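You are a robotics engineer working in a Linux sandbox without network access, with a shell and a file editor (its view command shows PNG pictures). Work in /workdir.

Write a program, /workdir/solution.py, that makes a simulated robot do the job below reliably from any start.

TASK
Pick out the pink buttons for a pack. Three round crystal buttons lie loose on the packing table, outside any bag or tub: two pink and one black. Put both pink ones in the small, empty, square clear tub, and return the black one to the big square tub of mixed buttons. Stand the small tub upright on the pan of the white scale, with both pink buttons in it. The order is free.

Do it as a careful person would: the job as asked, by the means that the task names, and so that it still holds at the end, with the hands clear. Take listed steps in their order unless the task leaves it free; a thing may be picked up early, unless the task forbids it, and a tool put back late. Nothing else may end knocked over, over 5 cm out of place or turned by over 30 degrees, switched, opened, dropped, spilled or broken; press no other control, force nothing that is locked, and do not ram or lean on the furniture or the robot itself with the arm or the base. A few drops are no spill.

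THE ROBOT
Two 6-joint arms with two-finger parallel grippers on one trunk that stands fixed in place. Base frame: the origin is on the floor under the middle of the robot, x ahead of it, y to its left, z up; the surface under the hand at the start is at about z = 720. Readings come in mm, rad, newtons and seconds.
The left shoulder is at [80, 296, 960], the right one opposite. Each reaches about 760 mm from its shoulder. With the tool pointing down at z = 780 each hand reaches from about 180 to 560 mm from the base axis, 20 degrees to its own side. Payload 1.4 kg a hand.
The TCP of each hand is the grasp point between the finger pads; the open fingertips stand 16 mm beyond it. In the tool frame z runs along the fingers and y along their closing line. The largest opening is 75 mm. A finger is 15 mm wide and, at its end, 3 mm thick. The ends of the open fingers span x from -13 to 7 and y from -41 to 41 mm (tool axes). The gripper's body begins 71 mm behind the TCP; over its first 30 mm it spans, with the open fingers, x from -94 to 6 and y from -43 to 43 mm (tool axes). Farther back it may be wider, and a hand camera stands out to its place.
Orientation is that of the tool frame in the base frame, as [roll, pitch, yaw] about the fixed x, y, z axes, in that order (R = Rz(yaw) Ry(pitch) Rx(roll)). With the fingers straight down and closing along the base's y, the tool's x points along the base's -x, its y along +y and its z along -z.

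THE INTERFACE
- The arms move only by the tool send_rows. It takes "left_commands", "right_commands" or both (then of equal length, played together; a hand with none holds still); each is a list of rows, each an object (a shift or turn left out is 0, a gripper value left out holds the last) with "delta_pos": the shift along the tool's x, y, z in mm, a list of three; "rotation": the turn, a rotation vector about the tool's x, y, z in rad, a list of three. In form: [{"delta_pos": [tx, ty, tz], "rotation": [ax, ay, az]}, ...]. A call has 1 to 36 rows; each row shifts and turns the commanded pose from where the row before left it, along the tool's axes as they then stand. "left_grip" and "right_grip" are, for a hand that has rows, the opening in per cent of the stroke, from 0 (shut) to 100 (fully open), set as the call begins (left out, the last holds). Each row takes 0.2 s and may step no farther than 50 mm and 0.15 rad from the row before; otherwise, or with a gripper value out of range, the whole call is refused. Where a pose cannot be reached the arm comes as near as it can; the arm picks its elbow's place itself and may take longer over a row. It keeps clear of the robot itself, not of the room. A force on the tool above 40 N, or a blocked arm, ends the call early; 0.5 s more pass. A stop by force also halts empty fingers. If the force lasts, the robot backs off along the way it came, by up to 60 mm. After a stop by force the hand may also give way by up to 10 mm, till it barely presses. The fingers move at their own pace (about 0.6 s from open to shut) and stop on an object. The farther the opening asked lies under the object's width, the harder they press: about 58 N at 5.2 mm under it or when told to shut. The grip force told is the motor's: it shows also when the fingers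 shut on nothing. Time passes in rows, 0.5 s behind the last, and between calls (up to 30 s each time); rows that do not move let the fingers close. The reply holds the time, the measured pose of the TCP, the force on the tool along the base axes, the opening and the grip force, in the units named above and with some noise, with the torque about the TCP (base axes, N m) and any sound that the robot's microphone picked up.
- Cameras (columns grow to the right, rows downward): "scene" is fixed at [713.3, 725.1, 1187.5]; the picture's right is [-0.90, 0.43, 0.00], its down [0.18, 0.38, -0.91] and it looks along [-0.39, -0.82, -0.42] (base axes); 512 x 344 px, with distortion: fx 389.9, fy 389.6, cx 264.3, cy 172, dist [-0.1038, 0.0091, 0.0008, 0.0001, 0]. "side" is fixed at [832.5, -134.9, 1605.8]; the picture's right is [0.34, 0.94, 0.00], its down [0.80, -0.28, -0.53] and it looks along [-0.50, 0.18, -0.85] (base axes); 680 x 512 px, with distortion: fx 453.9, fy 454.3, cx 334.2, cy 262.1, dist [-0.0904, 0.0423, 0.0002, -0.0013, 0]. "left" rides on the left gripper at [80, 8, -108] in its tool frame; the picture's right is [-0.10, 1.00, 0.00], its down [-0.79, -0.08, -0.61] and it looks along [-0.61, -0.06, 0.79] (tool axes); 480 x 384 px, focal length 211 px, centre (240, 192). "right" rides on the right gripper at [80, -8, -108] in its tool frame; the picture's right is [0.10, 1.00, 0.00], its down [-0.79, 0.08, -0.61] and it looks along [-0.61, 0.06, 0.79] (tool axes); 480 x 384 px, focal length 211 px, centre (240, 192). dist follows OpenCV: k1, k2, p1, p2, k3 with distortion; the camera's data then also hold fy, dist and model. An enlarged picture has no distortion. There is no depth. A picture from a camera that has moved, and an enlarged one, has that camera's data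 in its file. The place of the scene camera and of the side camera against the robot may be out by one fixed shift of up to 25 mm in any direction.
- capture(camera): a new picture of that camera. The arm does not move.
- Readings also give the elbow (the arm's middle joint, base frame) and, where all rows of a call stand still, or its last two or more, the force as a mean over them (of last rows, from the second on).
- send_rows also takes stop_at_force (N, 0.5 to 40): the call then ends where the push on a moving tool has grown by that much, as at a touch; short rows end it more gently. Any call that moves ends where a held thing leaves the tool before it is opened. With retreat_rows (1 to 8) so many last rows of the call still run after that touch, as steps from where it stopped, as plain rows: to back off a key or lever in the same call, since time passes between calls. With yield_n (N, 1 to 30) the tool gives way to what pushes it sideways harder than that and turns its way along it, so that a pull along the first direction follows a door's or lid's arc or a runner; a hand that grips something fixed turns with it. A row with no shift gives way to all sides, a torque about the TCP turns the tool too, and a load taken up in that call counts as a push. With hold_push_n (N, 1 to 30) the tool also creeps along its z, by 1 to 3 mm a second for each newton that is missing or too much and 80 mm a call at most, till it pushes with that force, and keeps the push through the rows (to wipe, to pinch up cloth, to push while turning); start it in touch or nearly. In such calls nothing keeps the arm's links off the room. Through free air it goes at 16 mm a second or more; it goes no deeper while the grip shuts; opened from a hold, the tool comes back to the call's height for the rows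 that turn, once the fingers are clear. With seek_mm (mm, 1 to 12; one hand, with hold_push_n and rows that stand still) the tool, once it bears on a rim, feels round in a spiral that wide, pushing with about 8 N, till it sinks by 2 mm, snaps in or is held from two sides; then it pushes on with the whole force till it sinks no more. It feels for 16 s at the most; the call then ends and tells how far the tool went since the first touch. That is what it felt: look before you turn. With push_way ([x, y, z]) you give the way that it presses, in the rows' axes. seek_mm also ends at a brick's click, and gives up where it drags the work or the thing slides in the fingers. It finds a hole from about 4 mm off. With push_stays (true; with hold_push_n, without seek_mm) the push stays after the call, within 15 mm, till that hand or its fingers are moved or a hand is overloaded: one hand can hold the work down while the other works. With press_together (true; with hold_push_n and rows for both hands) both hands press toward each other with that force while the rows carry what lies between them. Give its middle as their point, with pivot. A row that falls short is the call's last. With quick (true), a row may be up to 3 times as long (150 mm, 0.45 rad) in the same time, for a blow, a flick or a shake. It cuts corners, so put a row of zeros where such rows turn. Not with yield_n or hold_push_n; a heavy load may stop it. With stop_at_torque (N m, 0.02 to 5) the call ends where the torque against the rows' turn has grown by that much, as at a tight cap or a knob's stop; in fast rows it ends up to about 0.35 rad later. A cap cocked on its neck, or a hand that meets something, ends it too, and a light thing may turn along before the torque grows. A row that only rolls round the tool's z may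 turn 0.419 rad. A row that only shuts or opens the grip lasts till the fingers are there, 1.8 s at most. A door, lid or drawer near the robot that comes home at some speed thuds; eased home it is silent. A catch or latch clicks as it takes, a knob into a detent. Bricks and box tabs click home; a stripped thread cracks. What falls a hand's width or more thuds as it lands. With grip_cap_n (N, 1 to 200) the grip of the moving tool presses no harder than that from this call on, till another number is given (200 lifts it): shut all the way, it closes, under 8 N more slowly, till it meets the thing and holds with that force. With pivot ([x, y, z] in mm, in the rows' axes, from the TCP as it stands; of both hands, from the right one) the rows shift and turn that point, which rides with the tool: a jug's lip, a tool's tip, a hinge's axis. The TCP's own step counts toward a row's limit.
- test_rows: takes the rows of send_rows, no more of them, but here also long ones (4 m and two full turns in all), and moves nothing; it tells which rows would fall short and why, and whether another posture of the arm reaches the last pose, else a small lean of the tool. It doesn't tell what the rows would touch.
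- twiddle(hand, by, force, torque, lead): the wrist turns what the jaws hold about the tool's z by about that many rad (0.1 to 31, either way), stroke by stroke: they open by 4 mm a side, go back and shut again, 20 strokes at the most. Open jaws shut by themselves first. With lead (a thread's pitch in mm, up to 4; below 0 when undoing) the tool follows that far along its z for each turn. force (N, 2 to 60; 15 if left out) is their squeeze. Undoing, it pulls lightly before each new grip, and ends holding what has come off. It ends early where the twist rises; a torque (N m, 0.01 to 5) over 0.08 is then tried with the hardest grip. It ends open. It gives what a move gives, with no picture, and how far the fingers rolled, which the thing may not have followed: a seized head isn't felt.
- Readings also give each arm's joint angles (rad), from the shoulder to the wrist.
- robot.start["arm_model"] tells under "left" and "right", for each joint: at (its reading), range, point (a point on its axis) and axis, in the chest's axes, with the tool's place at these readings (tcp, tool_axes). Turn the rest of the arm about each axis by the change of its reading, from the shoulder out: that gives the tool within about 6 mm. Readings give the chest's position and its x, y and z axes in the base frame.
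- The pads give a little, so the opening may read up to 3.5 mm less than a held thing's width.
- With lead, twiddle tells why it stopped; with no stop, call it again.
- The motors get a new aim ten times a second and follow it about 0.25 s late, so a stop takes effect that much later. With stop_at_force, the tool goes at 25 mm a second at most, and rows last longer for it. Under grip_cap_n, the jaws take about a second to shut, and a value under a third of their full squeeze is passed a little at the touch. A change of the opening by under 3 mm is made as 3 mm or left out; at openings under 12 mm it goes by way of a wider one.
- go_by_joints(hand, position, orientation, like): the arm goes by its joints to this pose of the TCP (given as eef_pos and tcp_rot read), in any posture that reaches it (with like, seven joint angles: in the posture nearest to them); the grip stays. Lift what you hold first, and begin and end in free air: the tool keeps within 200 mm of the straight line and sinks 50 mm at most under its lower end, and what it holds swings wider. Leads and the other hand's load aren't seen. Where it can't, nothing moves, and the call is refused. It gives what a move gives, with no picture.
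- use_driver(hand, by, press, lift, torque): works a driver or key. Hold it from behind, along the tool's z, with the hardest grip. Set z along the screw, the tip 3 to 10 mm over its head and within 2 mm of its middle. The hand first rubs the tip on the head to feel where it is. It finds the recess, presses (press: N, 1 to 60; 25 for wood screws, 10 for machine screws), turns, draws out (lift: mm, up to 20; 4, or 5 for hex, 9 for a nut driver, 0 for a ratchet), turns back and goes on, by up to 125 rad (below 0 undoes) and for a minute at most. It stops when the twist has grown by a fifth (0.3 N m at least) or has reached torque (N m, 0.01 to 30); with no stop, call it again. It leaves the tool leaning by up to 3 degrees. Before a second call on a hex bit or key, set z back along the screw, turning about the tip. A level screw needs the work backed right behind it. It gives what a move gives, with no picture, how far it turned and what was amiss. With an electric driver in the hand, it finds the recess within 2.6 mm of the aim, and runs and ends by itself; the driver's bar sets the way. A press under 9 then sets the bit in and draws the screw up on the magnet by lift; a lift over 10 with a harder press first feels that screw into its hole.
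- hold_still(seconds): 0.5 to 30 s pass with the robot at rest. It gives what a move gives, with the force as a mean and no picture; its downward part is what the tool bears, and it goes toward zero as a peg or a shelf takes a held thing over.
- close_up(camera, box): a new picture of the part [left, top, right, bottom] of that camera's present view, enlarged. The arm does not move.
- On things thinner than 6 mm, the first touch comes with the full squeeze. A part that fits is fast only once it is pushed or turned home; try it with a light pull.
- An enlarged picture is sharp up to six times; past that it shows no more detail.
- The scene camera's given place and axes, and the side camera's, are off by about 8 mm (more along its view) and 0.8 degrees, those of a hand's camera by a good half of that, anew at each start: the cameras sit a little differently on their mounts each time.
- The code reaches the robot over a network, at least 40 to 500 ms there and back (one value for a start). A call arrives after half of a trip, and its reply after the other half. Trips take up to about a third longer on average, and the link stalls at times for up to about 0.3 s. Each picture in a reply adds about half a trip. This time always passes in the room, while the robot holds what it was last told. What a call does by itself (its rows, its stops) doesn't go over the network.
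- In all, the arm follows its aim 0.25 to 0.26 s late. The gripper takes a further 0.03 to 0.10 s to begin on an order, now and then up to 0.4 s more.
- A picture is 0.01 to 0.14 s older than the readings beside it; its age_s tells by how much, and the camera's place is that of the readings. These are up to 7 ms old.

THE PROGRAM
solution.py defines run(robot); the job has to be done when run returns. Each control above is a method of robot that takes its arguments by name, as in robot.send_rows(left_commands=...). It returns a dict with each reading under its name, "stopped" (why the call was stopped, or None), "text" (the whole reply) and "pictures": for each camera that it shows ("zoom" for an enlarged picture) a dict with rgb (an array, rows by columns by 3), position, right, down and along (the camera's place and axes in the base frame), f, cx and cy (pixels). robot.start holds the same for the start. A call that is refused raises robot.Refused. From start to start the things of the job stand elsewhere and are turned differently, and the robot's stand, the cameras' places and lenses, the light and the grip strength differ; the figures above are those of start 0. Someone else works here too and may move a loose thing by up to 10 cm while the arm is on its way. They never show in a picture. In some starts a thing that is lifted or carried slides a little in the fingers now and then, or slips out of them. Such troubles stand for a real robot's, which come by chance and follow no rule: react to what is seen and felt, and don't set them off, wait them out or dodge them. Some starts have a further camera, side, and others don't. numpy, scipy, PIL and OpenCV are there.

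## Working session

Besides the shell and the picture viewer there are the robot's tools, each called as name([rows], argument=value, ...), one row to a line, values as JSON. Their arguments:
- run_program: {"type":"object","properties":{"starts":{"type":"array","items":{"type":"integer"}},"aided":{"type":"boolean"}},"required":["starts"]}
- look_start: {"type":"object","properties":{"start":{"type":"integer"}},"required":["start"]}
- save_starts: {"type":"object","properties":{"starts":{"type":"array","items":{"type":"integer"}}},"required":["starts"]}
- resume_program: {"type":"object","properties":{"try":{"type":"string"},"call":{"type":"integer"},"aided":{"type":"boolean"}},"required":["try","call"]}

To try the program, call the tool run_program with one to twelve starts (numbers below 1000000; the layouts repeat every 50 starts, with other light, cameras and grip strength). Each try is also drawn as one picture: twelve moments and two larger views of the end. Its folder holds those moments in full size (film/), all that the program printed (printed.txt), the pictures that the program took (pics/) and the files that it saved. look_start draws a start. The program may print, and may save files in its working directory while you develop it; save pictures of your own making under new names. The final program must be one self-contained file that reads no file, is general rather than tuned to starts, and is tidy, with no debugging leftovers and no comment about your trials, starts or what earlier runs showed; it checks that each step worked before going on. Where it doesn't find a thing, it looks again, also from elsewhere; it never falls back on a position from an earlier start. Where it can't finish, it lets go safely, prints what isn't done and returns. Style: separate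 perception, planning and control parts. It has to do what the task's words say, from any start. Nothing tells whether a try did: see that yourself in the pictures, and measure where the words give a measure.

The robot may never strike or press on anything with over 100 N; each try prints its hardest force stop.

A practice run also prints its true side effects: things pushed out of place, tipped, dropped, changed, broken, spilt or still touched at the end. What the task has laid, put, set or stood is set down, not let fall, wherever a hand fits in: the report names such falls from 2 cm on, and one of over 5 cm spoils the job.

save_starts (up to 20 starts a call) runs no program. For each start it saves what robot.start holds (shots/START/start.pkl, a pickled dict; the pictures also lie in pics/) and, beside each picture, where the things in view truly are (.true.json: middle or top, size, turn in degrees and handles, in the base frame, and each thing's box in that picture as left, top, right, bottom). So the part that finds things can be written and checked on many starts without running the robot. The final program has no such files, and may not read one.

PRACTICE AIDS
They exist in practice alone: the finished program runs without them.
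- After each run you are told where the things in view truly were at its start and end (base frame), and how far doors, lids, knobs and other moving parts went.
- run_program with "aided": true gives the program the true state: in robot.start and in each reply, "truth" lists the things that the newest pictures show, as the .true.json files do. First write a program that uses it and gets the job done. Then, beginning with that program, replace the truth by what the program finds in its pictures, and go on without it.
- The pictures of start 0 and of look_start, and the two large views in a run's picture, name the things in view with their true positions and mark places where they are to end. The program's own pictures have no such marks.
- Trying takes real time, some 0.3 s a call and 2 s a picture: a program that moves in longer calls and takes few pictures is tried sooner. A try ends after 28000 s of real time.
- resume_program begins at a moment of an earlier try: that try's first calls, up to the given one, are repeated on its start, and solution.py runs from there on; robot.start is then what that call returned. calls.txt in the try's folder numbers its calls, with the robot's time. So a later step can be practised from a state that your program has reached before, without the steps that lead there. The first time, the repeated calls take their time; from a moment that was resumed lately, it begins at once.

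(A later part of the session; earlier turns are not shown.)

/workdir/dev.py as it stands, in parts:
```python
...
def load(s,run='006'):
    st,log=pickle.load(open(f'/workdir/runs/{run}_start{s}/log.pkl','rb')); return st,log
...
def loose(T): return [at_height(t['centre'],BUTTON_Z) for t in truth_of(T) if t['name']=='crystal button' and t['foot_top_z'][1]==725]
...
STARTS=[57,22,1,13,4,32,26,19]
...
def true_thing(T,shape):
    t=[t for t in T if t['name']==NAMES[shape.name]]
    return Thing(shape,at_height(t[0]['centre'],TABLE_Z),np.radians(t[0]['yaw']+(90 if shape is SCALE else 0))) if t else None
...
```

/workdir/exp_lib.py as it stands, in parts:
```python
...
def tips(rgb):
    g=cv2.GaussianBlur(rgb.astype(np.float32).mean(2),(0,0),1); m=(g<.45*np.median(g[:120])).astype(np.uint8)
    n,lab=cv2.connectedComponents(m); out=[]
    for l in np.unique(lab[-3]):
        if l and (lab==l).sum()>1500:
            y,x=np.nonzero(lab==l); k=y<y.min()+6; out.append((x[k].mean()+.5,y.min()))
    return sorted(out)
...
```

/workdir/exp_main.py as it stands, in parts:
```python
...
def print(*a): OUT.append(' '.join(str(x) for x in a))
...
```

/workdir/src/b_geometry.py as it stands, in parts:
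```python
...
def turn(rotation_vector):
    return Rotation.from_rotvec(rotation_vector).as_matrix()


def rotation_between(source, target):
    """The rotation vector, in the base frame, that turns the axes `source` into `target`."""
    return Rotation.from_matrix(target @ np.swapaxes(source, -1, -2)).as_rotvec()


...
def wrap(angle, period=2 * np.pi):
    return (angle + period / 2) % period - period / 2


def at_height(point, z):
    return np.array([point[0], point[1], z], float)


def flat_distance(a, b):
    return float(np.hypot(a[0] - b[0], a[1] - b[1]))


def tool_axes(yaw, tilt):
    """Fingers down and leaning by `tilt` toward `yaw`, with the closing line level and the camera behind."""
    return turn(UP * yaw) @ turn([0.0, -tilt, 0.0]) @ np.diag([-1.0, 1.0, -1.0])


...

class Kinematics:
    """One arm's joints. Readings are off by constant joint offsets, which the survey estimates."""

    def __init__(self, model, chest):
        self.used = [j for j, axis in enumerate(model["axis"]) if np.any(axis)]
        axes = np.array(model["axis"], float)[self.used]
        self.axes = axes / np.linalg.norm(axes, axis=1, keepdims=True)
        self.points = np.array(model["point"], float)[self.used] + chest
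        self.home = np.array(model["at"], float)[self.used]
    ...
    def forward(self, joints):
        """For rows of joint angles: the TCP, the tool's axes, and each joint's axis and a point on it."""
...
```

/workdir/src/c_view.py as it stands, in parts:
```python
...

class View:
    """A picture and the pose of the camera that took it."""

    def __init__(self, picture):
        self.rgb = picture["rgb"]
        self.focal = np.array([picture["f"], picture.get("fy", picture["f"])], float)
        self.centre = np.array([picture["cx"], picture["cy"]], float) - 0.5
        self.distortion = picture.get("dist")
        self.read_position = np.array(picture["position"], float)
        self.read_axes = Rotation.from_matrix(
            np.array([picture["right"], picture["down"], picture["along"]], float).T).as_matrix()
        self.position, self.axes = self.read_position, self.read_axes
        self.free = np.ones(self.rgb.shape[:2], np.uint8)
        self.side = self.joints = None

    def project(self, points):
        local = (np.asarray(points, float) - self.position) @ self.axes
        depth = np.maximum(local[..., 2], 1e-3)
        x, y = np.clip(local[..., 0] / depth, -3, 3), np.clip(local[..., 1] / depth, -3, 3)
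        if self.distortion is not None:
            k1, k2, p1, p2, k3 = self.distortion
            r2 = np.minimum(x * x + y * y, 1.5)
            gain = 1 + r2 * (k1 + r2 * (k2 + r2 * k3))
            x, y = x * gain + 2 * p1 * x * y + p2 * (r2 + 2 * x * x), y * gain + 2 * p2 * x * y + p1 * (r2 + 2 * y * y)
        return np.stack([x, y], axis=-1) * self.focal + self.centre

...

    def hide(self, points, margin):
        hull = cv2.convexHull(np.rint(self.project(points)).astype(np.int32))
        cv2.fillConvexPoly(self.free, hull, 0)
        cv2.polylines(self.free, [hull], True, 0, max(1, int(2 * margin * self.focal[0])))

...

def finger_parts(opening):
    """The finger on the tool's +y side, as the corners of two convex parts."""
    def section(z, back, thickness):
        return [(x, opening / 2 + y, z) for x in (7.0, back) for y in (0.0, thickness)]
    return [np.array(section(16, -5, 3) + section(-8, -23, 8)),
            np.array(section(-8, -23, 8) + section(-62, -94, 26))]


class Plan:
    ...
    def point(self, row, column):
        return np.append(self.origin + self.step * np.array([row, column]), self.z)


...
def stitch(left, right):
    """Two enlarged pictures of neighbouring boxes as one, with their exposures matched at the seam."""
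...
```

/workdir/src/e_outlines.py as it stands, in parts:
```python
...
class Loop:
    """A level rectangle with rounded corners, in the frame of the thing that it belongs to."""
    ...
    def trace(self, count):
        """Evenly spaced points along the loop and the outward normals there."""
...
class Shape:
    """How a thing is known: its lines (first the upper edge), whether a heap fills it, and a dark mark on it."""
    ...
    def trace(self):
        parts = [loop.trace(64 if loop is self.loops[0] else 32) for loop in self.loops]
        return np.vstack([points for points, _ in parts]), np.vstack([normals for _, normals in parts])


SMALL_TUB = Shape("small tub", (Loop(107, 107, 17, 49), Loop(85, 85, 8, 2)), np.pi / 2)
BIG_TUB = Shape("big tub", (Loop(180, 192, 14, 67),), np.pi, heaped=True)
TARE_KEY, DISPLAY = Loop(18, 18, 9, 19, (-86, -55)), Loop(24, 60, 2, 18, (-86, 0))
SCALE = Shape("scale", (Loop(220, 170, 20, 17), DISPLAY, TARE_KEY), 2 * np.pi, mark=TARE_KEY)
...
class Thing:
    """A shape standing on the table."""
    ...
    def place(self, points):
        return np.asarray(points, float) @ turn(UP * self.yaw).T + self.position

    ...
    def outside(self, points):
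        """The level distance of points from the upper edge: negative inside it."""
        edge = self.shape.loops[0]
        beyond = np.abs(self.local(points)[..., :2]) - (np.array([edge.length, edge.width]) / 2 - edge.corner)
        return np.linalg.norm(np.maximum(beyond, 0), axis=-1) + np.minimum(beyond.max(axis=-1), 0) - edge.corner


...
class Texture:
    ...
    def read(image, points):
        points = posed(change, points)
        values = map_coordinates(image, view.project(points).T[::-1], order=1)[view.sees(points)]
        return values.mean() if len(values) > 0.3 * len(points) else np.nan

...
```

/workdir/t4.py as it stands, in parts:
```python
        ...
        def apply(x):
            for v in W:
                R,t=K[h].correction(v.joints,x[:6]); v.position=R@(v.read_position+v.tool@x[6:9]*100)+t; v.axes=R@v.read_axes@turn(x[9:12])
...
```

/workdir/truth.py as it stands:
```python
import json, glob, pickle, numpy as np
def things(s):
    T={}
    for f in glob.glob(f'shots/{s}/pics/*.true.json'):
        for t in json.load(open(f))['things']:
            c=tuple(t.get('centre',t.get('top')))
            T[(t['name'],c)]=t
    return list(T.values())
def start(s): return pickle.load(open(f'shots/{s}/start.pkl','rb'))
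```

View /workdir/v/a.png

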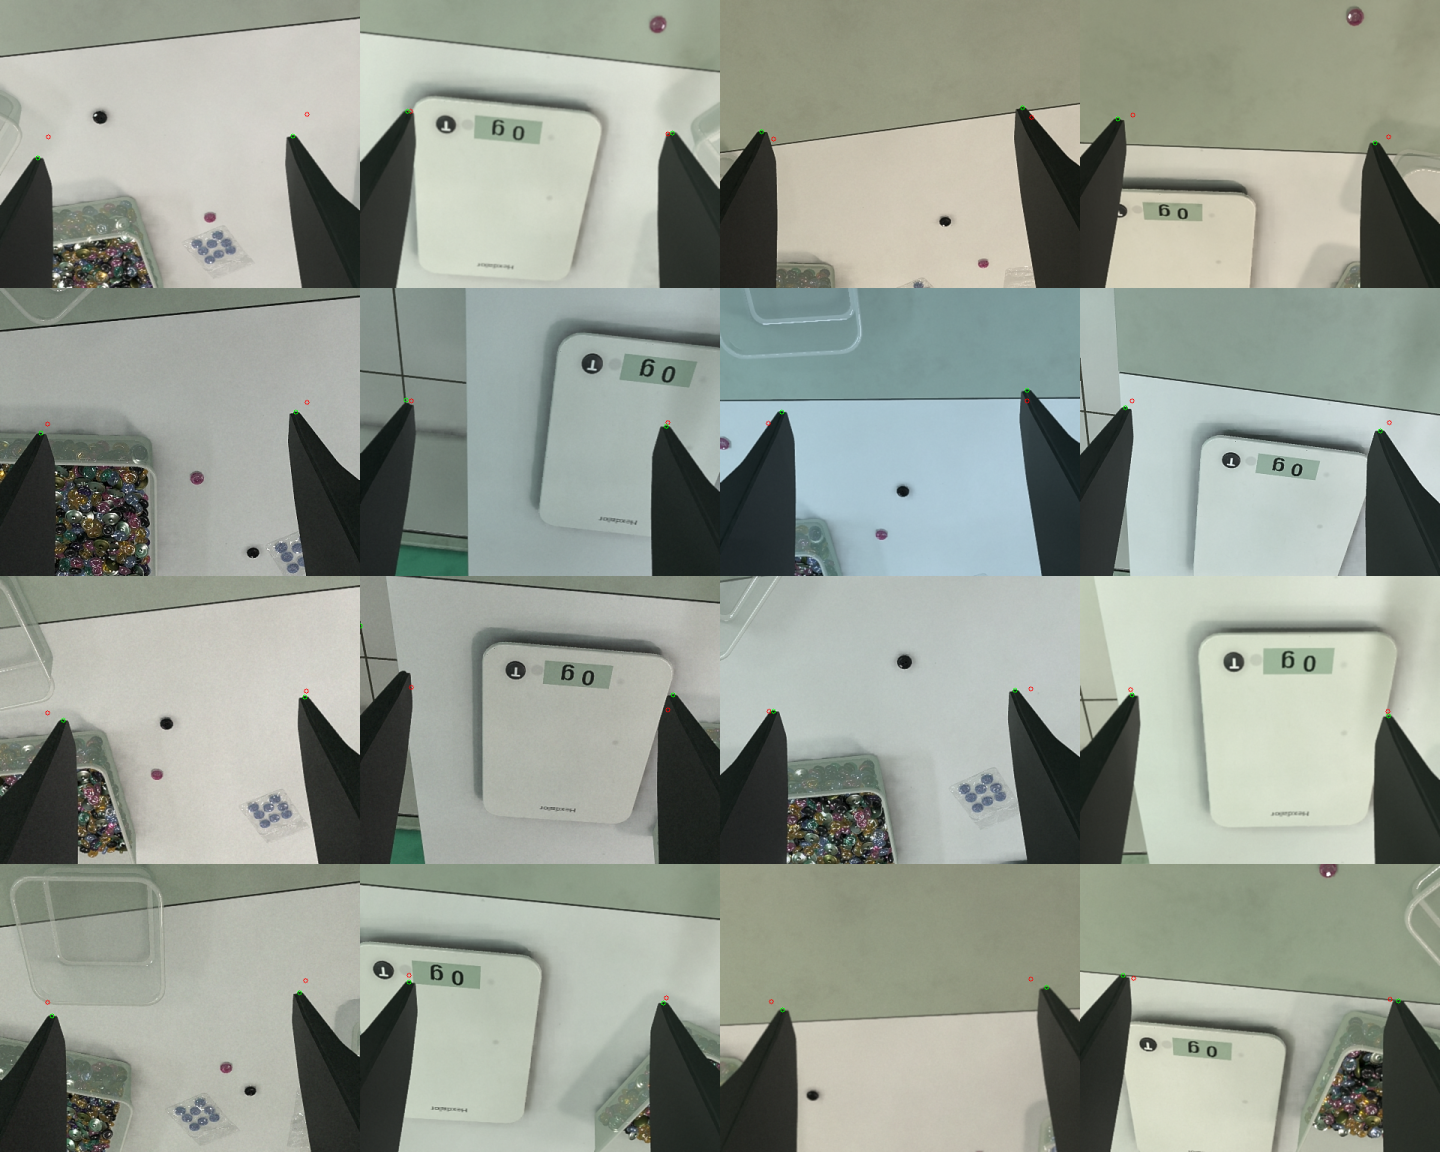

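```bash
cd /workdir && cat > t10.py <<'EOF'
from dev import *
OBS=pickle.load(open('v/obs.pkl','rb')); TIP=pickle.load(open('v/tips.pkl','rb'))
np.set_printoptions(precision=2)
ST={s:load(s)[0] for s in STARTS}
NG=16; NX=30
class A:
  def __init__(a,s,h):
    st=ST[s]; K=Kinematics(st['arm_model'][h],np.array([0,0,960.])); sg=SIDES[h]; a.name=(s,h)
    V=[o for o in OBS[s] if o['side']==h and o['rows']]
    Q=np.array([o['joints'] for o in V]); tcp0,ax0,ja,jp=K.forward(Q)
    mass=[(tcp0-ax0[:,:,2]*90,1.0),(jp[:,3],0.8),((jp[:,2]+jp[:,3])/2,1.0),(jp[:,2],0.8)]
    lever=np.zeros((len(V),6))
    for j in range(6):
        for k,(p,m) in enumerate(mass):
            if j>=3 and k>0 or j==2 and k>2: continue
            lever[:,j]+=m*(np.cross(p-jp[:,j],-UP)*ja[:,j]).sum(1)/1000
    vi=np.concatenate([[i]*len(r[1]) for i,o in enumerate(V) for r in o['rows']])
    R=[r for o in V for r in o['rows']]; gi=np.concatenate([[k]*len(r[1]) for k,r in enumerate(R)]+[[len(R)]*4])
    P,U,N=[np.vstack([r[k] for r in R]) for k in(1,2,3)]
    D=np.zeros((len(P),3,9)); i=0
    for r in R:
        n=len(r[1])
        if r[4] is not None:
            c=np.linalg.lstsq(np.c_[r[4][:,:2],np.ones(n)],r[1][:,:2],rcond=None)[0][2]; rad=r[1][:,:2]-c
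            k={'small tub':0,'big tub':4,'scale':6}[r[0]]+2*((r[4][:,2]<10)&(r[0]=='small tub'))
            m=np.abs(r[4][:,:2]).max(1)
            for q in range(n): D[i+q,:2,k[q]]=rad[q]/m[q]; D[i+q,2,k[q]+1]=1
        else: D[i:i+n,2,8]=1
        i+=n
    a.w=np.concatenate([[1 if len(r[1])==2 else np.sqrt(6/len(r[1]))]*len(r[1]) for r in R]+[[3]*4]); a.gi=gi
    pos,axes,tool,f,c,tcp=[np.array([o[k] for o in V]) for k in('pos','axes','tool','f','c','tcp')]
    a.fkerr=(tcp-tcp0)
    a.tags=np.array([o['tag'][:3]+':'+r[0][:3] for o in V for r in o['rows']]+['sur']); a.sur=np.array([V[i]['tag']=='survey' for i in vi]+[True]*4)
    tP,tU,tf,tc,tpos,tax=TIP[s,h]
    def res(x,g):
        off=x[:6]*M['joint']+lever*(np.r_[0,g[9:12],0,0]*.01+np.r_[0,x[24:27],0,0]*M.get('flex',0))
        t1,a1,_,_=K.forward(Q+off); Rr=a1@ax0.transpose(0,2,1)
        Rt=turn(x[12:15]*M.get('toolrot',0)); tt=x[15:18]*M.get('toolshift',0)+g[12:15]
        mp=tpos+x[6:9]*4.5; ma=tax@turn(x[9:12]*.008)
        cp=t1+np.einsum('nij,nj->ni',Rr,tcp+tool@(Rt@mp+tt)-tcp0); ca=Rr@tool@Rt@ma
        Rw=turn(x[27:30]*M.get('worldrot',0)); cp=tcp+(cp-tcp)@Rw.T; ca=Rw@ca
        Rb=turn(x[18:21]*M.get('baserot',0)); cp=(cp-K.base)@Rb.T+K.base+x[21:24]*M.get('baseshift',0); ca=Rb@ca
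        L=np.einsum('ni,nij->nj',P+D@g[:9]-cp[vi],ca[vi]); T=(tP-mp)@ma
        return np.r_[((L[:,:2]/L[:,2:]*f[vi]+c[vi]-U)*N).sum(1)*L[:,2]/f[vi,0],((T[:,:2]/T[:,2:]*tf+tc-tU)*140/tf).ravel()]
    a.res=res
AR=[A(s,h) for s in STARTS for h in SIDES if (s,h)!=(4,'right')]
def solve(free,g=None,sur=False):
    g=np.zeros(NG) if g is None else g.copy()
    for a in AR: a.x=np.zeros(NX)
    for it in range(7):
        H=np.eye(len(free))*.1; b=g[free]*.1; keep=[]; cost=0
        for a in AR:
            e=a.res(a.x,g); a.rms=np.sqrt(np.bincount(a.gi,e*e)/np.bincount(a.gi)); W=a.w/np.sqrt(1+(a.rms/max(3,30/2**it))**2)[a.gi]*(a.sur if sur else 1)
            J=np.array([(a.res(a.x+d*1e-3,g)-e)/1e-3 for d in np.eye(NX)]).T*W[:,None]
            G=np.array([(a.res(a.x,g+d*1e-3)-e)/1e-3 for d in np.eye(NG)[free]]).reshape(-1,len(e)).T*W[:,None]
            Hi=np.linalg.inv(J.T@J+np.eye(NX)); bx=J.T@(e*W)+a.x; H+=G.T@G-G.T@J@Hi@J.T@G; b+=G.T@(e*W)-G.T@J@Hi@bx; keep.append((Hi,bx,J.T@G)); cost+=((e*W)**2).sum()+a.x@a.x-np.linalg.slogdet(Hi)[1]
        dg=-np.linalg.solve(H,b) if free else np.zeros(0); g[free]+=dg
        for a,(Hi,bx,C) in zip(AR,keep): a.x=a.x-Hi@(bx+C@dg)
    r=np.concatenate([a.rms for a in AR]); t=np.concatenate([a.tags for a in AR]); hv=np.array([not k.startswith('sur') for k in t])
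    print('  cost %.0f'%cost,np.percentile(r,[50,90]),'hover',np.percentile(r[hv],[50,90]),'g',g[free]); return g
if __name__=='__main__':
  print(AR[0].fkerr)
  for M in(dict(joint=.035),dict(joint=.035,baseshift=6),dict(joint=.025,toolrot=.04),dict(joint=.025,toolrot=.04,toolshift=4),dict(joint=.025,worldrot=.04),dict(joint=.025,toolrot=.04,toolshift=4,baseshift=4,baserot=.005,flex=.01)):
    print(M)
    g=solve([0,2,4,6]); X=np.array([a.x for a in AR]); u=X.std(0)>0; print('   mean',X.mean(0)[u]); print('   std ',X.std(0)[u]); solve([],g,True)
EOF
python t10.py
```

```text
[[-0.28 -0.15  0.11]
 [-0.06 -0.27 -0.06]
 [-0.8  -0.33 -0.34]
 [-0.39 -0.42 -0.58]
 [ 0.16 -0.48 -0.11]
 [ 0.21 -0.24  0.65]
 [ 0.32 -0.41  0.37]]
{'joint': 0.035}
  cost 3035 [1.48 2.95] hover [1.69 2.91] g [1.55 1.09 1.57 0.08]
   mean [ 0.03  0.32 -0.49  0.27  0.32  0.18  0.71  0.22 -0.65 -0.13  0.09  0.12]
   std  [0.37 0.28 0.47 0.84 0.75 0.97 1.05 0.59 1.18 1.93 1.89 1.07]
  cost 1868 [2.02 5.67] hover [4.42 6.58] g []
{'joint': 0.035, 'baseshift': 6}
  cost 2640 [1.2  2.29] hover [1.16 2.07] g [ 1.63  1.2   0.82 -0.79]
   mean [ 0.14  0.37  0.19 -0.14  0.21  0.21  0.64  0.38 -0.54 -0.11 -0.49 -0.11  0.93 -0.32  1.22]
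   std  [0.35 0.35 0.49 1.36 0.93 0.97 0.81 0.55 1.08 0.7  0.93 0.62 1.39 0.41 1.11]
  cost 1668 [1.58 7.12] hover [5.81 7.69] g []
{'joint': 0.025, 'toolrot': 0.04}
  cost 2926 [1.43 2.96] hover [1.63 2.94] g [1.53 1.08 1.58 0.05]
   mean [ 0.13  0.33 -0.42  0.04  0.73 -0.34  0.8   0.22 -0.65 -0.35  0.09  0.05  0.09  0.23  0.25]
   std  [0.47 0.26 0.46 0.55 1.15 1.04 0.82 0.46 1.14 0.23 0.27 0.59 0.84 0.8  0.73]
  cost 1690 [1.71 6.18] hover [4.6  7.16] g []
{'joint': 0.025, 'toolrot': 0.04, 'toolshift': 4}
  cost 2605 [1.27 2.38] hover [1.49 2.51] g [1.76 1.25 2.16 0.25]
   mean [ 0.37  0.34 -0.03 -0.86  0.84 -0.01  0.38  0.23 -0.2   0.08  0.01  0.03  0.1   0.39  0.15  1.25  0.15 -1.56]
   std  [0.63 0.27 0.53 0.75 1.21 0.44 0.74 0.46 1.03 0.15 0.2  0.55 0.79 0.82 0.68 0.69 1.1  0.97]
  cost 1562 [1.37 5.07] hover [4.05 6.25] g []
{'joint': 0.025, 'worldrot': 0.04}
  cost 2735 [1.3  2.55] hover [1.45 2.63] g [1.53 1.06 1.97 0.06]
   mean [-0.03  0.29 -0.5   0.74  0.34  0.65  0.3   0.33 -0.38  0.63 -0.35  0.   -0.18 -0.57  0.03]
   std  [0.7  0.23 0.41 0.78 1.52 1.34 0.97 0.58 1.14 2.29 1.16 0.9  0.4  0.22 0.54]
  cost 1674 [1.48 5.9 ] hover [3.43 8.75] g []
{'joint': 0.025, 'toolrot': 0.04, 'toolshift': 4, 'baseshift': 4, 'baserot': 0.005, 'flex': 0.01}
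  cost 2352 [0.86 1.67] hover [0.88 1.64] g [ 1.64  1.17  1.86 -0.16]
   mean [ 0.29  0.03  0.36 -0.62  0.68  0.    0.38  0.24 -0.19  0.06 -0.01  0.03  0.21  0.21  0.2   1.02  0.14 -1.51 -0.2  -0.75 -0.    0.75 -0.39 -0.08  0.32  0.02  0.11]
   std  [0.56 0.44 0.43 1.37 1.09 0.47 0.74 0.47 1.03 0.12 0.17 0.55 0.57 0.29 0.6  0.61 0.86 0.66 0.91 0.75 0.13 1.68 0.73 0.91 0.43 0.43 0.24]
  cost 1516 [1.23 4.83] hover [4.05 5.7 ] g []
```

```bash
cd /workdir && python - <<'EOF'
s=open('src/b_geometry.py').read()
s=s[:s.index('class Kinematics')]+'''def apply(axes, vectors):
    return (axes @ np.asarray(vectors, float)[..., None])[..., 0]


def picture_pose(picture):
    axes = np.array([picture["right"], picture["down"], picture["along"]], float).T
    return np.array(picture["position"], float), Rotation.from_matrix(axes).as_matrix()


def tool_reading(reply, side):
    return np.array(reply[f"{side}_eef_pos"], float), Rotation.from_euler("xyz", reply[f"{side}_tcp_rot"]).as_matrix()


class ArmModel:
    """One arm's joints and camera, and the errors by which its readings differ from where it truly is.

    The errors are offsets of the six joints, shifts of the shoulder, the tool and the camera, and a turn of the camera.
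    """
    ERROR_SPREAD = np.repeat([0.015, 0.015, 0.02, 0.04, 0.04, 0.04, 4.0, 5.0, 4.5, 0.008], [1] * 6 + [3] * 4)

    def __init__(self, start, side):
        model, chest = start["arm_model"][side], np.array(start["chest position"], float)
        self.side = side
        self.used = [j for j, axis in enumerate(model["axis"]) if np.any(axis)]
        axes = np.array(model["axis"], float)[self.used]
        self.axes = axes / np.linalg.norm(axes, axis=1, keepdims=True)
        self.points = np.array(model["point"], float)[self.used] + chest
        self.home = np.array(model["at"], float)[self.used]
        self.limits = np.array(model["range"], float)[self.used]
        self.home_tcp = np.array(model["tcp"], float) + chest
        self.home_axes = Rotation.from_matrix(np.array(model["tool_axes"]).T).as_matrix()
        (tcp, tool), (lens, camera) = tool_reading(start, side), picture_pose(start["pictures"][side])
        self.mount_position, self.mount_axes = (lens - tcp) @ tool, tool.T @ camera
        self.errors = np.zeros(len(self.ERROR_SPREAD))

    def forward(self, joints):
        """For rows of joint angles: the TCP, the tool's axes, and each joint's axis and a point on it."""
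        rotation, shift = np.eye(3)[None], np.zeros((len(joints), 3))
        axes, points = np.zeros((2, len(joints), 6, 3))
        for j in range(6):
            axes[:, j], points[:, j] = rotation @ self.axes[j], rotation @ self.points[j] + shift
            rotation = rotation @ turn(np.outer(joints[:, j] - self.home[j], self.axes[j]))
            shift = points[:, j] - rotation @ self.points[j]
        return rotation @ self.home_tcp + shift, rotation @ self.home_axes, axes, points

    def true_tool(self, joints, tcp, axes):
        """The true poses of the tool for rows of readings."""
        read_tcp, read_axes, _, _ = self.forward(joints)
        true_tcp, true_axes, _, _ = self.forward(joints + self.errors[:6])
        rotation = true_axes @ read_axes.transpose(0, 2, 1)
        return true_tcp + apply(rotation, tcp - read_tcp + axes @ self.errors[9:12]) + self.errors[6:9], rotation @ axes

    def camera(self, tcp, axes):
        """The true pose of the camera for a true pose of the tool."""
        return tcp + axes @ (self.mount_position + self.errors[12:15]), axes @ self.mount_axes @ turn(self.errors[15:])

    def bearing(self, point):
        return np.arctan2(point[..., 1] - self.points[0, 1], point[..., 0] - self.points[0, 0])

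    def inverse(self, positions, axes):
        """For true tool poses: the joint readings, and how far they stay from their limits (negative: out of reach)."""
        axes = np.reshape(axes, (-1, 3, 3))
        positions = np.reshape(positions, (-1, 3)) - self.errors[6:9] - axes @ self.errors[9:12]
        low, high = self.limits.T
        joints = np.tile([0.0, 0.5, 1.6, 0.8, np.pi / 2, 0.0], (len(positions), 1))
        joints[:, 0] = self.bearing(positions) * self.axes[0, 2]
        joints[:, 5] = -wrap(np.arctan2(-axes[:, 0, 1], axes[:, 1, 1]) - self.bearing(positions)) * self.axes[0, 2]
        for _ in range(16):
            tcp, tool, joint_axes, points = self.forward(joints + self.errors[:6])
            error = np.hstack([positions - tcp, 200 * rotation_between(tool, axes)])
            jacobian = np.concatenate([np.cross(joint_axes, tcp[:, None] - points), 200 * joint_axes], axis=2)
            step = np.linalg.solve(jacobian @ jacobian.transpose(0, 2, 1) + 25 * np.eye(6), jacobian @ error[..., None])
            joints = np.clip(joints + np.clip(step[..., 0], -0.4, 0.4), low, high)
        room = np.minimum(joints - low, high - joints)
        room[:, 2] = np.minimum(room[:, 2], joints[:, 2] - low[2] - 0.3)  # the elbow keeps a bend
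        return joints, np.where(np.linalg.norm(error, axis=1) < 1.0, room.min(axis=1), -1.0)


'''
open('src/b_geometry.py','w').write(s)
EOF
python - <<'EOF'
import sys; sys.path.insert(0,'/workdir')
import os; os.chdir('/workdir')
from dev import *
import truth,time
st=truth.start(0); print([k for k in st]); m=ArmModel(st,'left'); print(m.limits, m.points, m.axes, m.mount_position)
np.set_printoptions(precision=2)
for z,extra in((736,0),(800,0),(850,0),(900,0),(1000,0)):
    row=[]
    for tilt in range(0,55,5):
        r=np.arange(150,800,5.); P=np.c_[60+r,300+0*r,z+0*r]; A=np.tile(tool_axes(0,np.radians(tilt)),(len(r),1,1))
        q,mg=m.inverse(P,A); ok=r[mg>.06]; row.append(f'{tilt}:{ok.min():.0f}-{ok.max():.0f}' if len(ok) else '-')
    print(z,*row)
rows=[]
for s in range(40):
    T=truth.things(s); B=loose(T); sm=true_thing(T,SMALL_TUB); bg=true_thing(T,BIG_TUB); sc=true_thing(T,SCALE)
    ob=[t for t in T if 'oblong' in t['name']]
    o=Thing(Shape('o',(Loop(ob[0]['size'][0],ob[0]['size'][1],12,50),),np.pi),at_height(ob[0]['centre'],720),np.radians(ob[0]['yaw'])) if ob else None
    rows.append([flat_distance(sm.position,(60,-300)),flat_distance(sm.position,(60,300)),flat_distance(sc.position+[18,0,0],(60,-300)),flat_distance(bg.position,(60,300)),min(sm.outside(b) for b in B),min(bg.outside(b) for b in B),min(sc.outside(b) for b in B),min(o.outside(b) for b in B) if o else np.nan, bg.outside(sm.place(SMALL_TUB.trace()[0][:64])).min(), sc.outside(sm.place(SMALL_TUB.trace()[0][:64])).min(), bg.outside(sc.place(SCALE.trace()[0][:64])).min()])
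R=np.array(rows); np.set_printoptions(precision=0)
for n,c in zip('small-R small-L pan-R big-L btn-small btn-big btn-scale btn-oblong small-big small-scale scale-big'.split(),R.T): print(n,np.sort(c))
print(set(t['name'] for s in range(40) for t in truth.things(s)))
EOF
```

```text
['stopped', 'text', 'time_s', 'left_eef_pos', 'left_tcp_rot', 'left_force', 'left_ft_torque', 'left_width', 'left_finger_force', 'left_joint angles', 'left_elbow', 'right_eef_pos', 'right_tcp_rot', 'right_force', 'right_ft_torque', 'right_width', 'right_finger_force', 'right_joint angles', 'right_elbow', 'chest position', 'chest axes', 'pictures', 'arm_model']
[[-2.6  3. ]
 [-1.5  2.1]
 [ 0.   3.1]
 [-1.5  1.5]
 [ 0.   3.1]
 [-2.1  2.1]] [[  59.9  299.9  919. ]
 [  79.5  295.7  959.9]
 [ 112.9  288.6 1221.7]
 [ 359.6  235.9 1219.5]
 [ 398.2  227.7 1145.5]
 [ 359.6  236.1 1110.2]] [[ 0.   0.  -1. ]
 [ 0.2  1.   0. ]
 [ 0.2  1.   0. ]
 [ 0.2  1.   0. ]
 [ 1.  -0.2 -0. ]
 [-0.  -0.   1. ]] [  80.     8.2 -107.1]
736 0:150-490 5:150-510 10:150-530 15:150-550 20:160-575 25:185-595 30:205-615 35:225-635 40:240-655 45:260-670 50:270-685
800 0:150-480 5:150-505 10:150-525 15:150-545 20:150-565 25:150-590 30:175-610 35:205-630 40:230-650 45:250-670 50:275-685
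850 0:150-470 5:150-490 10:150-515 15:150-535 20:150-555 25:150-580 30:150-600 35:150-620 40:150-645 45:200-665 50:240-680
900 0:150-445 5:150-475 10:150-495 15:150-520 20:150-540 25:150-565 30:150-585 35:150-610 40:150-630 45:150-650 50:150-670
1000 0:150-325 5:150-380 10:150-420 15:150-460 20:150-490 25:150-515 30:150-540 35:150-560 40:150-585 45:150-610 50:150-635Traceback (most recent call last):
  File "<stdin>", line 18, in <module>
AttributeError: 'NoneType' object has no attribute 'position'
```

```bash
cd /workdir && cat > t11.py <<'EOF'
from dev import *
import truth
rows=[];LAY={}
for s in range(40):
    T=truth.things(s); B=loose(T); sm=true_thing(T,SMALL_TUB); bg=true_thing(T,BIG_TUB); sc=true_thing(T,SCALE)
    if None in(sm,bg,sc) or len(B)<3: print('incomplete',s,sm is None,bg is None,sc is None,len(B)); continue
    ob=[t for t in T if 'oblong' in t['name']]
    o=Thing(Shape('o',(Loop(ob[0]['size'][0],ob[0]['size'][1],12,50),),np.pi),at_height(ob[0]['centre'],720),np.radians(ob[0]['yaw'])) if ob else None
    rows.append([flat_distance(sm.position,(60,-300)),flat_distance(sm.position,(60,300)),flat_distance(sc.position+[18,0,0],(60,-300)),flat_distance(bg.position,(60,300)),min(sm.outside(b) for b in B),min(bg.outside(b) for b in B),min(sc.outside(b) for b in B),min(o.outside(b) for b in B) if o else np.nan, bg.outside(sm.place(SMALL_TUB.trace()[0][:64])).min(), sc.outside(sm.place(SMALL_TUB.trace()[0][:64])).min(), bg.outside(sc.place(SCALE.trace()[0][:64])).min(),max(min(flat_distance(b,(60,300)),flat_distance(b,(60,-300))) for b in B)])
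R=np.array(rows); np.set_printoptions(precision=0)
for n,c in zip('small-R small-L pan-R big-L btn-small btn-big btn-scale btn-oblong small-big small-scale scale-big btnreach'.split(),R.T): print(n,*np.sort(c).round().astype(int))
print(set(t['name'] for s in range(40) for t in truth.things(s)))
EOF
python t11.py 2>&1 | grep -v Warn
```

```text
  for n,c in zip('small-R small-L pan-R big-L btn-small btn-big btn-scale btn-oblong small-big small-scale scale-big btnreach'.split(),R.T): print(n,*np.sort(c).round().astype(int))
incomplete 11 False False True 3
incomplete 29 False False True 3
small-R 353 375 391 394 396 398 421 426 426 431 443 458 459 462 464 465 469 472 478 478 482 487 489 489 490 495 495 507 517 522 522 523 538 541 545 550 560 573
small-L 196 205 208 223 226 236 248 271 273 288 288 288 293 302 304 313 317 329 331 332 336 339 340 345 347 347 354 362 364 367 371 387 397 409 415 452 455 542
pan-R 424 435 435 435 435 435 435 451 451 468 468 473 473 473 473 483 483 483 483 483 483 483 483 498 498 498 523 532 532 532 532 532 545 545 545 568 568 568
big-L 481 484 487 489 499 516 527 533 534 541 542 547 558 567 570 575 580 582 589 591 593 601 604 605 606 607 610 612 613 617 624 632 634 639 646 659 690 724
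btn-small 40 50 55 57 61 67 67 70 70 76 83 87 88 89 90 94 100 102 104 105 108 109 110 118 119 120 121 126 128 131 139 139 144 152 158 161 176 226
btn-big 25 31 38 38 44 46 48 52 53 53 54 57 63 65 69 69 71 72 78 85 85 86 87 87 94 100 107 115 123 128 129 133 133 150 157 160 175 198
btn-scale 27 41 50 53 55 55 57 64 68 84 86 87 90 91 91 106 115 115 123 124 125 126 126 142 148 149 149 159 161 165 166 174 176 179 187 197 208 212
btn-oblong 78 106 134 161 194 201 272 -9223372036854775808 -9223372036854775808 -9223372036854775808 -9223372036854775808 -9223372036854775808 -9223372036854775808 -9223372036854775808 -9223372036854775808 -9223372036854775808 -9223372036854775808 -9223372036854775808 -9223372036854775808 -9223372036854775808 -9223372036854775808 -9223372036854775808 -9223372036854775808 -9223372036854775808 -9223372036854775808 -9223372036854775808 -9223372036854775808 -9223372036854775808 -9223372036854775808 -9223372036854775808 -9223372036854775808 -9223372036854775808 -9223372036854775808 -9223372036854775808 -9223372036854775808 -9223372036854775808 -9223372036854775808 -9223372036854775808
small-big 31 33 55 57 58 59 60 66 69 74 83 92 92 94 97 98 100 103 103 113 119 123 126 133 138 141 145 152 154 156 156 165 180 182 193 197 206 241
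small-scale 80 81 81 104 105 118 127 132 133 137 149 149 165 167 169 170 172 175 179 181 187 188 190 190 193 195 210 210 211 214 214 220 224 229 232 236 243 265
scale-big 23 25 25 27 29 31 32 34 34 36 38 41 41 43 44 44 44 45 45 45 49 55 60 61 65 65 67 70 73 76 79 80 90 93 101 110 110 110
btnreach 303 348 349 423 428 432 436 446 447 452 453 458 463 476 491 491 492 495 503 508 509 509 509 517 525 525 531 533 533 534 550 551 602 612 614 618 622 625
{'crystal button', 'narrow zip bag of eight lilac buttons', 'square tub', 'oblong tub', 'narrow zip bag of lilac buttons and one teal', 'narrow zip bag of blue and lilac buttons', 'lilac crystal button', 'narrow zip bag of blue buttons', 'narrow zip bag of lilac buttons and one blue', 'hanging shirt', 'small zip bag', 'narrow zip bag of seven lilac buttons', 'small tub', 'button scale tare button', 'button scale pan', 'button scale'}
```

```bash
cd /workdir && python - <<'EOF'
s=open('src/c_view.py').read()
a=s.index('class View'); b=s.index('    def project')
s=s[:a]+'''class View:
    """A picture and the pose of the camera that took it."""

    def __init__(self, picture):
        self.rgb = picture["rgb"]
        self.focal = np.array([picture["f"], picture.get("fy", picture["f"])], float)
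        self.centre = np.array([picture["cx"], picture["cy"]], float) - 0.5
        self.distortion = picture.get("dist")
        self.position, self.axes = picture_pose(picture)
        self.free = np.ones(self.rgb.shape[:2], np.uint8)

'''+s[b:]
a=s.index('    def hide(self'); b=s.index('def finger_parts')
s=s[:a]+'''
class HandView(View):
    """A picture from a hand's camera, with the arm's readings at that moment and the gripper masked out."""

    def __init__(self, picture, model, joints, opening):
        super().__init__(picture)
        self.model, self.opening = model, opening
        tool = self.axes @ model.mount_axes.T
        self.reading = joints, self.position - tool @ model.mount_position, tool
        self.locate()

    def locate(self):
        """Take up the newest estimate of the arm's errors."""
        self.tcp, self.tool = (rows[0] for rows in self.model.true_tool(*(part[None] for part in self.reading)))
        self.position, self.axes = self.model.camera(self.tcp, self.tool)
        self.free[:] = 1
        fingers = [part * [1, sign, 1] for sign in (-1, 1) for part in finger_parts(self.opening)]
        for part in fingers + [np.array(list(itertools.product((-94, 14), (-70, 70), (-62, -101))), float)]:
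            hull = cv2.convexHull(np.rint(self.project(part @ self.tool.T + self.tcp)).astype(np.int32))
            cv2.fillConvexPoly(self.free, hull, 0)
            cv2.polylines(self.free, [hull], True, 0, int(0.04 * self.focal[0]))


def find_fingertips(pictures):
    """The pixels of the two toes, from like pictures over different backgrounds, or None."""
    greys = [cv2.GaussianBlur(picture["rgb"].astype(np.float32).mean(axis=2), (0, 0), 1.0) for picture in pictures]
    brightest = np.max([grey / np.percentile(grey, 85) for grey in greys], axis=0)
    dark = cv2.morphologyEx((brightest < 0.55).astype(np.uint8), cv2.MORPH_OPEN, np.ones((3, 3), np.uint8))
    labels = cv2.connectedComponents(dark)[1]
    tips = []
    for label in np.unique(labels[-3]):
        rows, columns = np.nonzero(labels == label)
        if label and len(rows) > 1500:
            tips.append((columns[rows < rows.min() + 4].mean(), rows.min() - 0.5))
    return np.array(sorted(tips)) if len(tips) == 2 else None


'''+s[b:]
open('src/c_view.py','w').write(s)
s=open('src/e_outlines.py').read()
s=s.replace('Loop(107, 107, 17, 49), Loop(85, 85, 8, 2)','Loop(109, 109, 17, 49), Loop(87, 87, 8, 2)').replace('Loop(180, 192, 14, 67)','Loop(183, 195, 14, 67)')
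s=s.replace('''TARE_KEY, DISPLAY =''','''OBLONG_TUB = Shape("oblong tub", (Loop(185, 129, 14, 49),), np.pi, heaped=None)
TARE_KEY, DISPLAY =''')
open('src/e_outlines.py','w').write(s)
EOF
cat > src/m_arm.py <<'EOF'
# ======================================================================================================
# Control
# ======================================================================================================

class Setback(Exception):
    """A step did not go as planned; the job goes on from what is seen next."""


class Arm:
    """Moves one arm to true poses and takes its pictures."""

    def __init__(self, robot, model):
        self.robot, self.model, self.side = robot, model, model.side
        self.note(robot.start)

    def note(self, reply):
        self.joints = np.array(reply[f"{self.side}_joint angles"], float)[self.model.used]
        self.read_tcp, self.read_axes = tool_reading(reply, self.side)
        self.opening = reply[f"{self.side}_width"]
        return reply

    @property
    def pose(self):
        tcp, axes = self.model.true_tool(self.joints[None], self.read_tcp[None], self.read_axes[None])
        return tcp[0], axes[0]

    def send(self, rows, opening=None, **options):
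        if opening is not None:
            options[f"{self.side}_grip"] = 100 * opening / FULL_OPENING
        for first in range(0, len(rows), 36):
            reply = self.note(self.robot.send_rows(**{f"{self.side}_commands": rows[first:first + 36]}, **options))
            TRACE(self, rows, options, reply)
            if reply["stopped"]:
                raise Setback(f"the {self.side} arm was stopped: {reply['stopped']}")
        return reply

    def rows_through(self, poses, stride):
        """Rows through true poses. They start from the measured pose, which takes up what the soft joints have lost."""
        read_tcp, read_axes, _, _ = self.model.forward(self.model.inverse(*map(np.array, zip(*poses)))[0])
        tcp, axes = (rows[0] for rows in self.model.forward(self.joints[None])[:2])
        rows = []
        for next_tcp, next_axes in zip(read_tcp, read_axes):
            shift, rotation = next_tcp - tcp, axes.T @ rotation_between(axes, next_axes)
            count = int(max(np.linalg.norm(shift) / stride, np.linalg.norm(rotation) / 0.12)) + 1
            for step in range(count):
                rows.append({"delta_pos": (shift @ axes @ turn(rotation * step / count) / count).tolist(),
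                             "rotation": (rotation / count).tolist()})
            tcp, axes = next_tcp, next_axes
        return rows

    def move(self, poses, opening=None, stride=35.0, within=None):
        """Go through the poses and, if asked, make up for the joints' friction until the last is met that closely."""
        self.send(self.rows_through(poses, stride), opening)
        for _ in range(6 if within else 0):
            if np.linalg.norm(self.pose[0] - poses[-1][0]) < within:
                break
            self.send(self.rows_through(poses[-1:], stride))

    def picture(self, box):
        return self.robot.close_up(camera=self.side, box=list(box))["pictures"]["zoom"]

    def view(self, picture):
        return HandView(picture, self.model, self.joints, self.opening)

    def look(self):
        """The half of the camera's view that the gripper leaves free, twice enlarged."""
        return self.view(stitch(self.picture((0, 0, 240, 192)), self.picture((240, 0, 480, 192))))


EOF
cat > exp_survey.py <<'EOF'
import pickle
def TRACE(*a): pass
def run(robot):
    A={h:Arm(robot,ArmModel(robot.start,h)) for h in SIDES}; log=[]
    def park(h): A[h].move([(np.array([250,430*SIDES[h],980.]),tool_axes(.44*SIDES[h],0))],75)
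    park('right')
    for h,a in A.items():
        sg=SIDES[h]
        for k,(p,y,t) in enumerate([((270,220,990),0,0),((330,110,980),-50,12),((440,160,1000),-10,28),((350,190,1000),0,15),((380,290,930),15,22)]):
            a.move([(np.array([p[0],p[1]*sg,p[2]],float),tool_axes(np.radians(y*sg),np.radians(t)))],75)
            P=[robot.close_up(camera=h,box=b) for b in [[0,0,240,192],[240,0,480,192]]+([[160,110,320,238]] if k in(0,1,3) else [])]
            log.append((h,a.joints,a.opening,[p['pictures']['zoom'] for p in P],sum([p['truth'] for p in P],[])))
        park(h)
    pickle.dump((robot.start,log),open('log.pkl','wb'))
EOF
cat src/[a-z]_*.py exp_survey.py > solution.py; python -c "
import solution"
```

```text
(no output)
```

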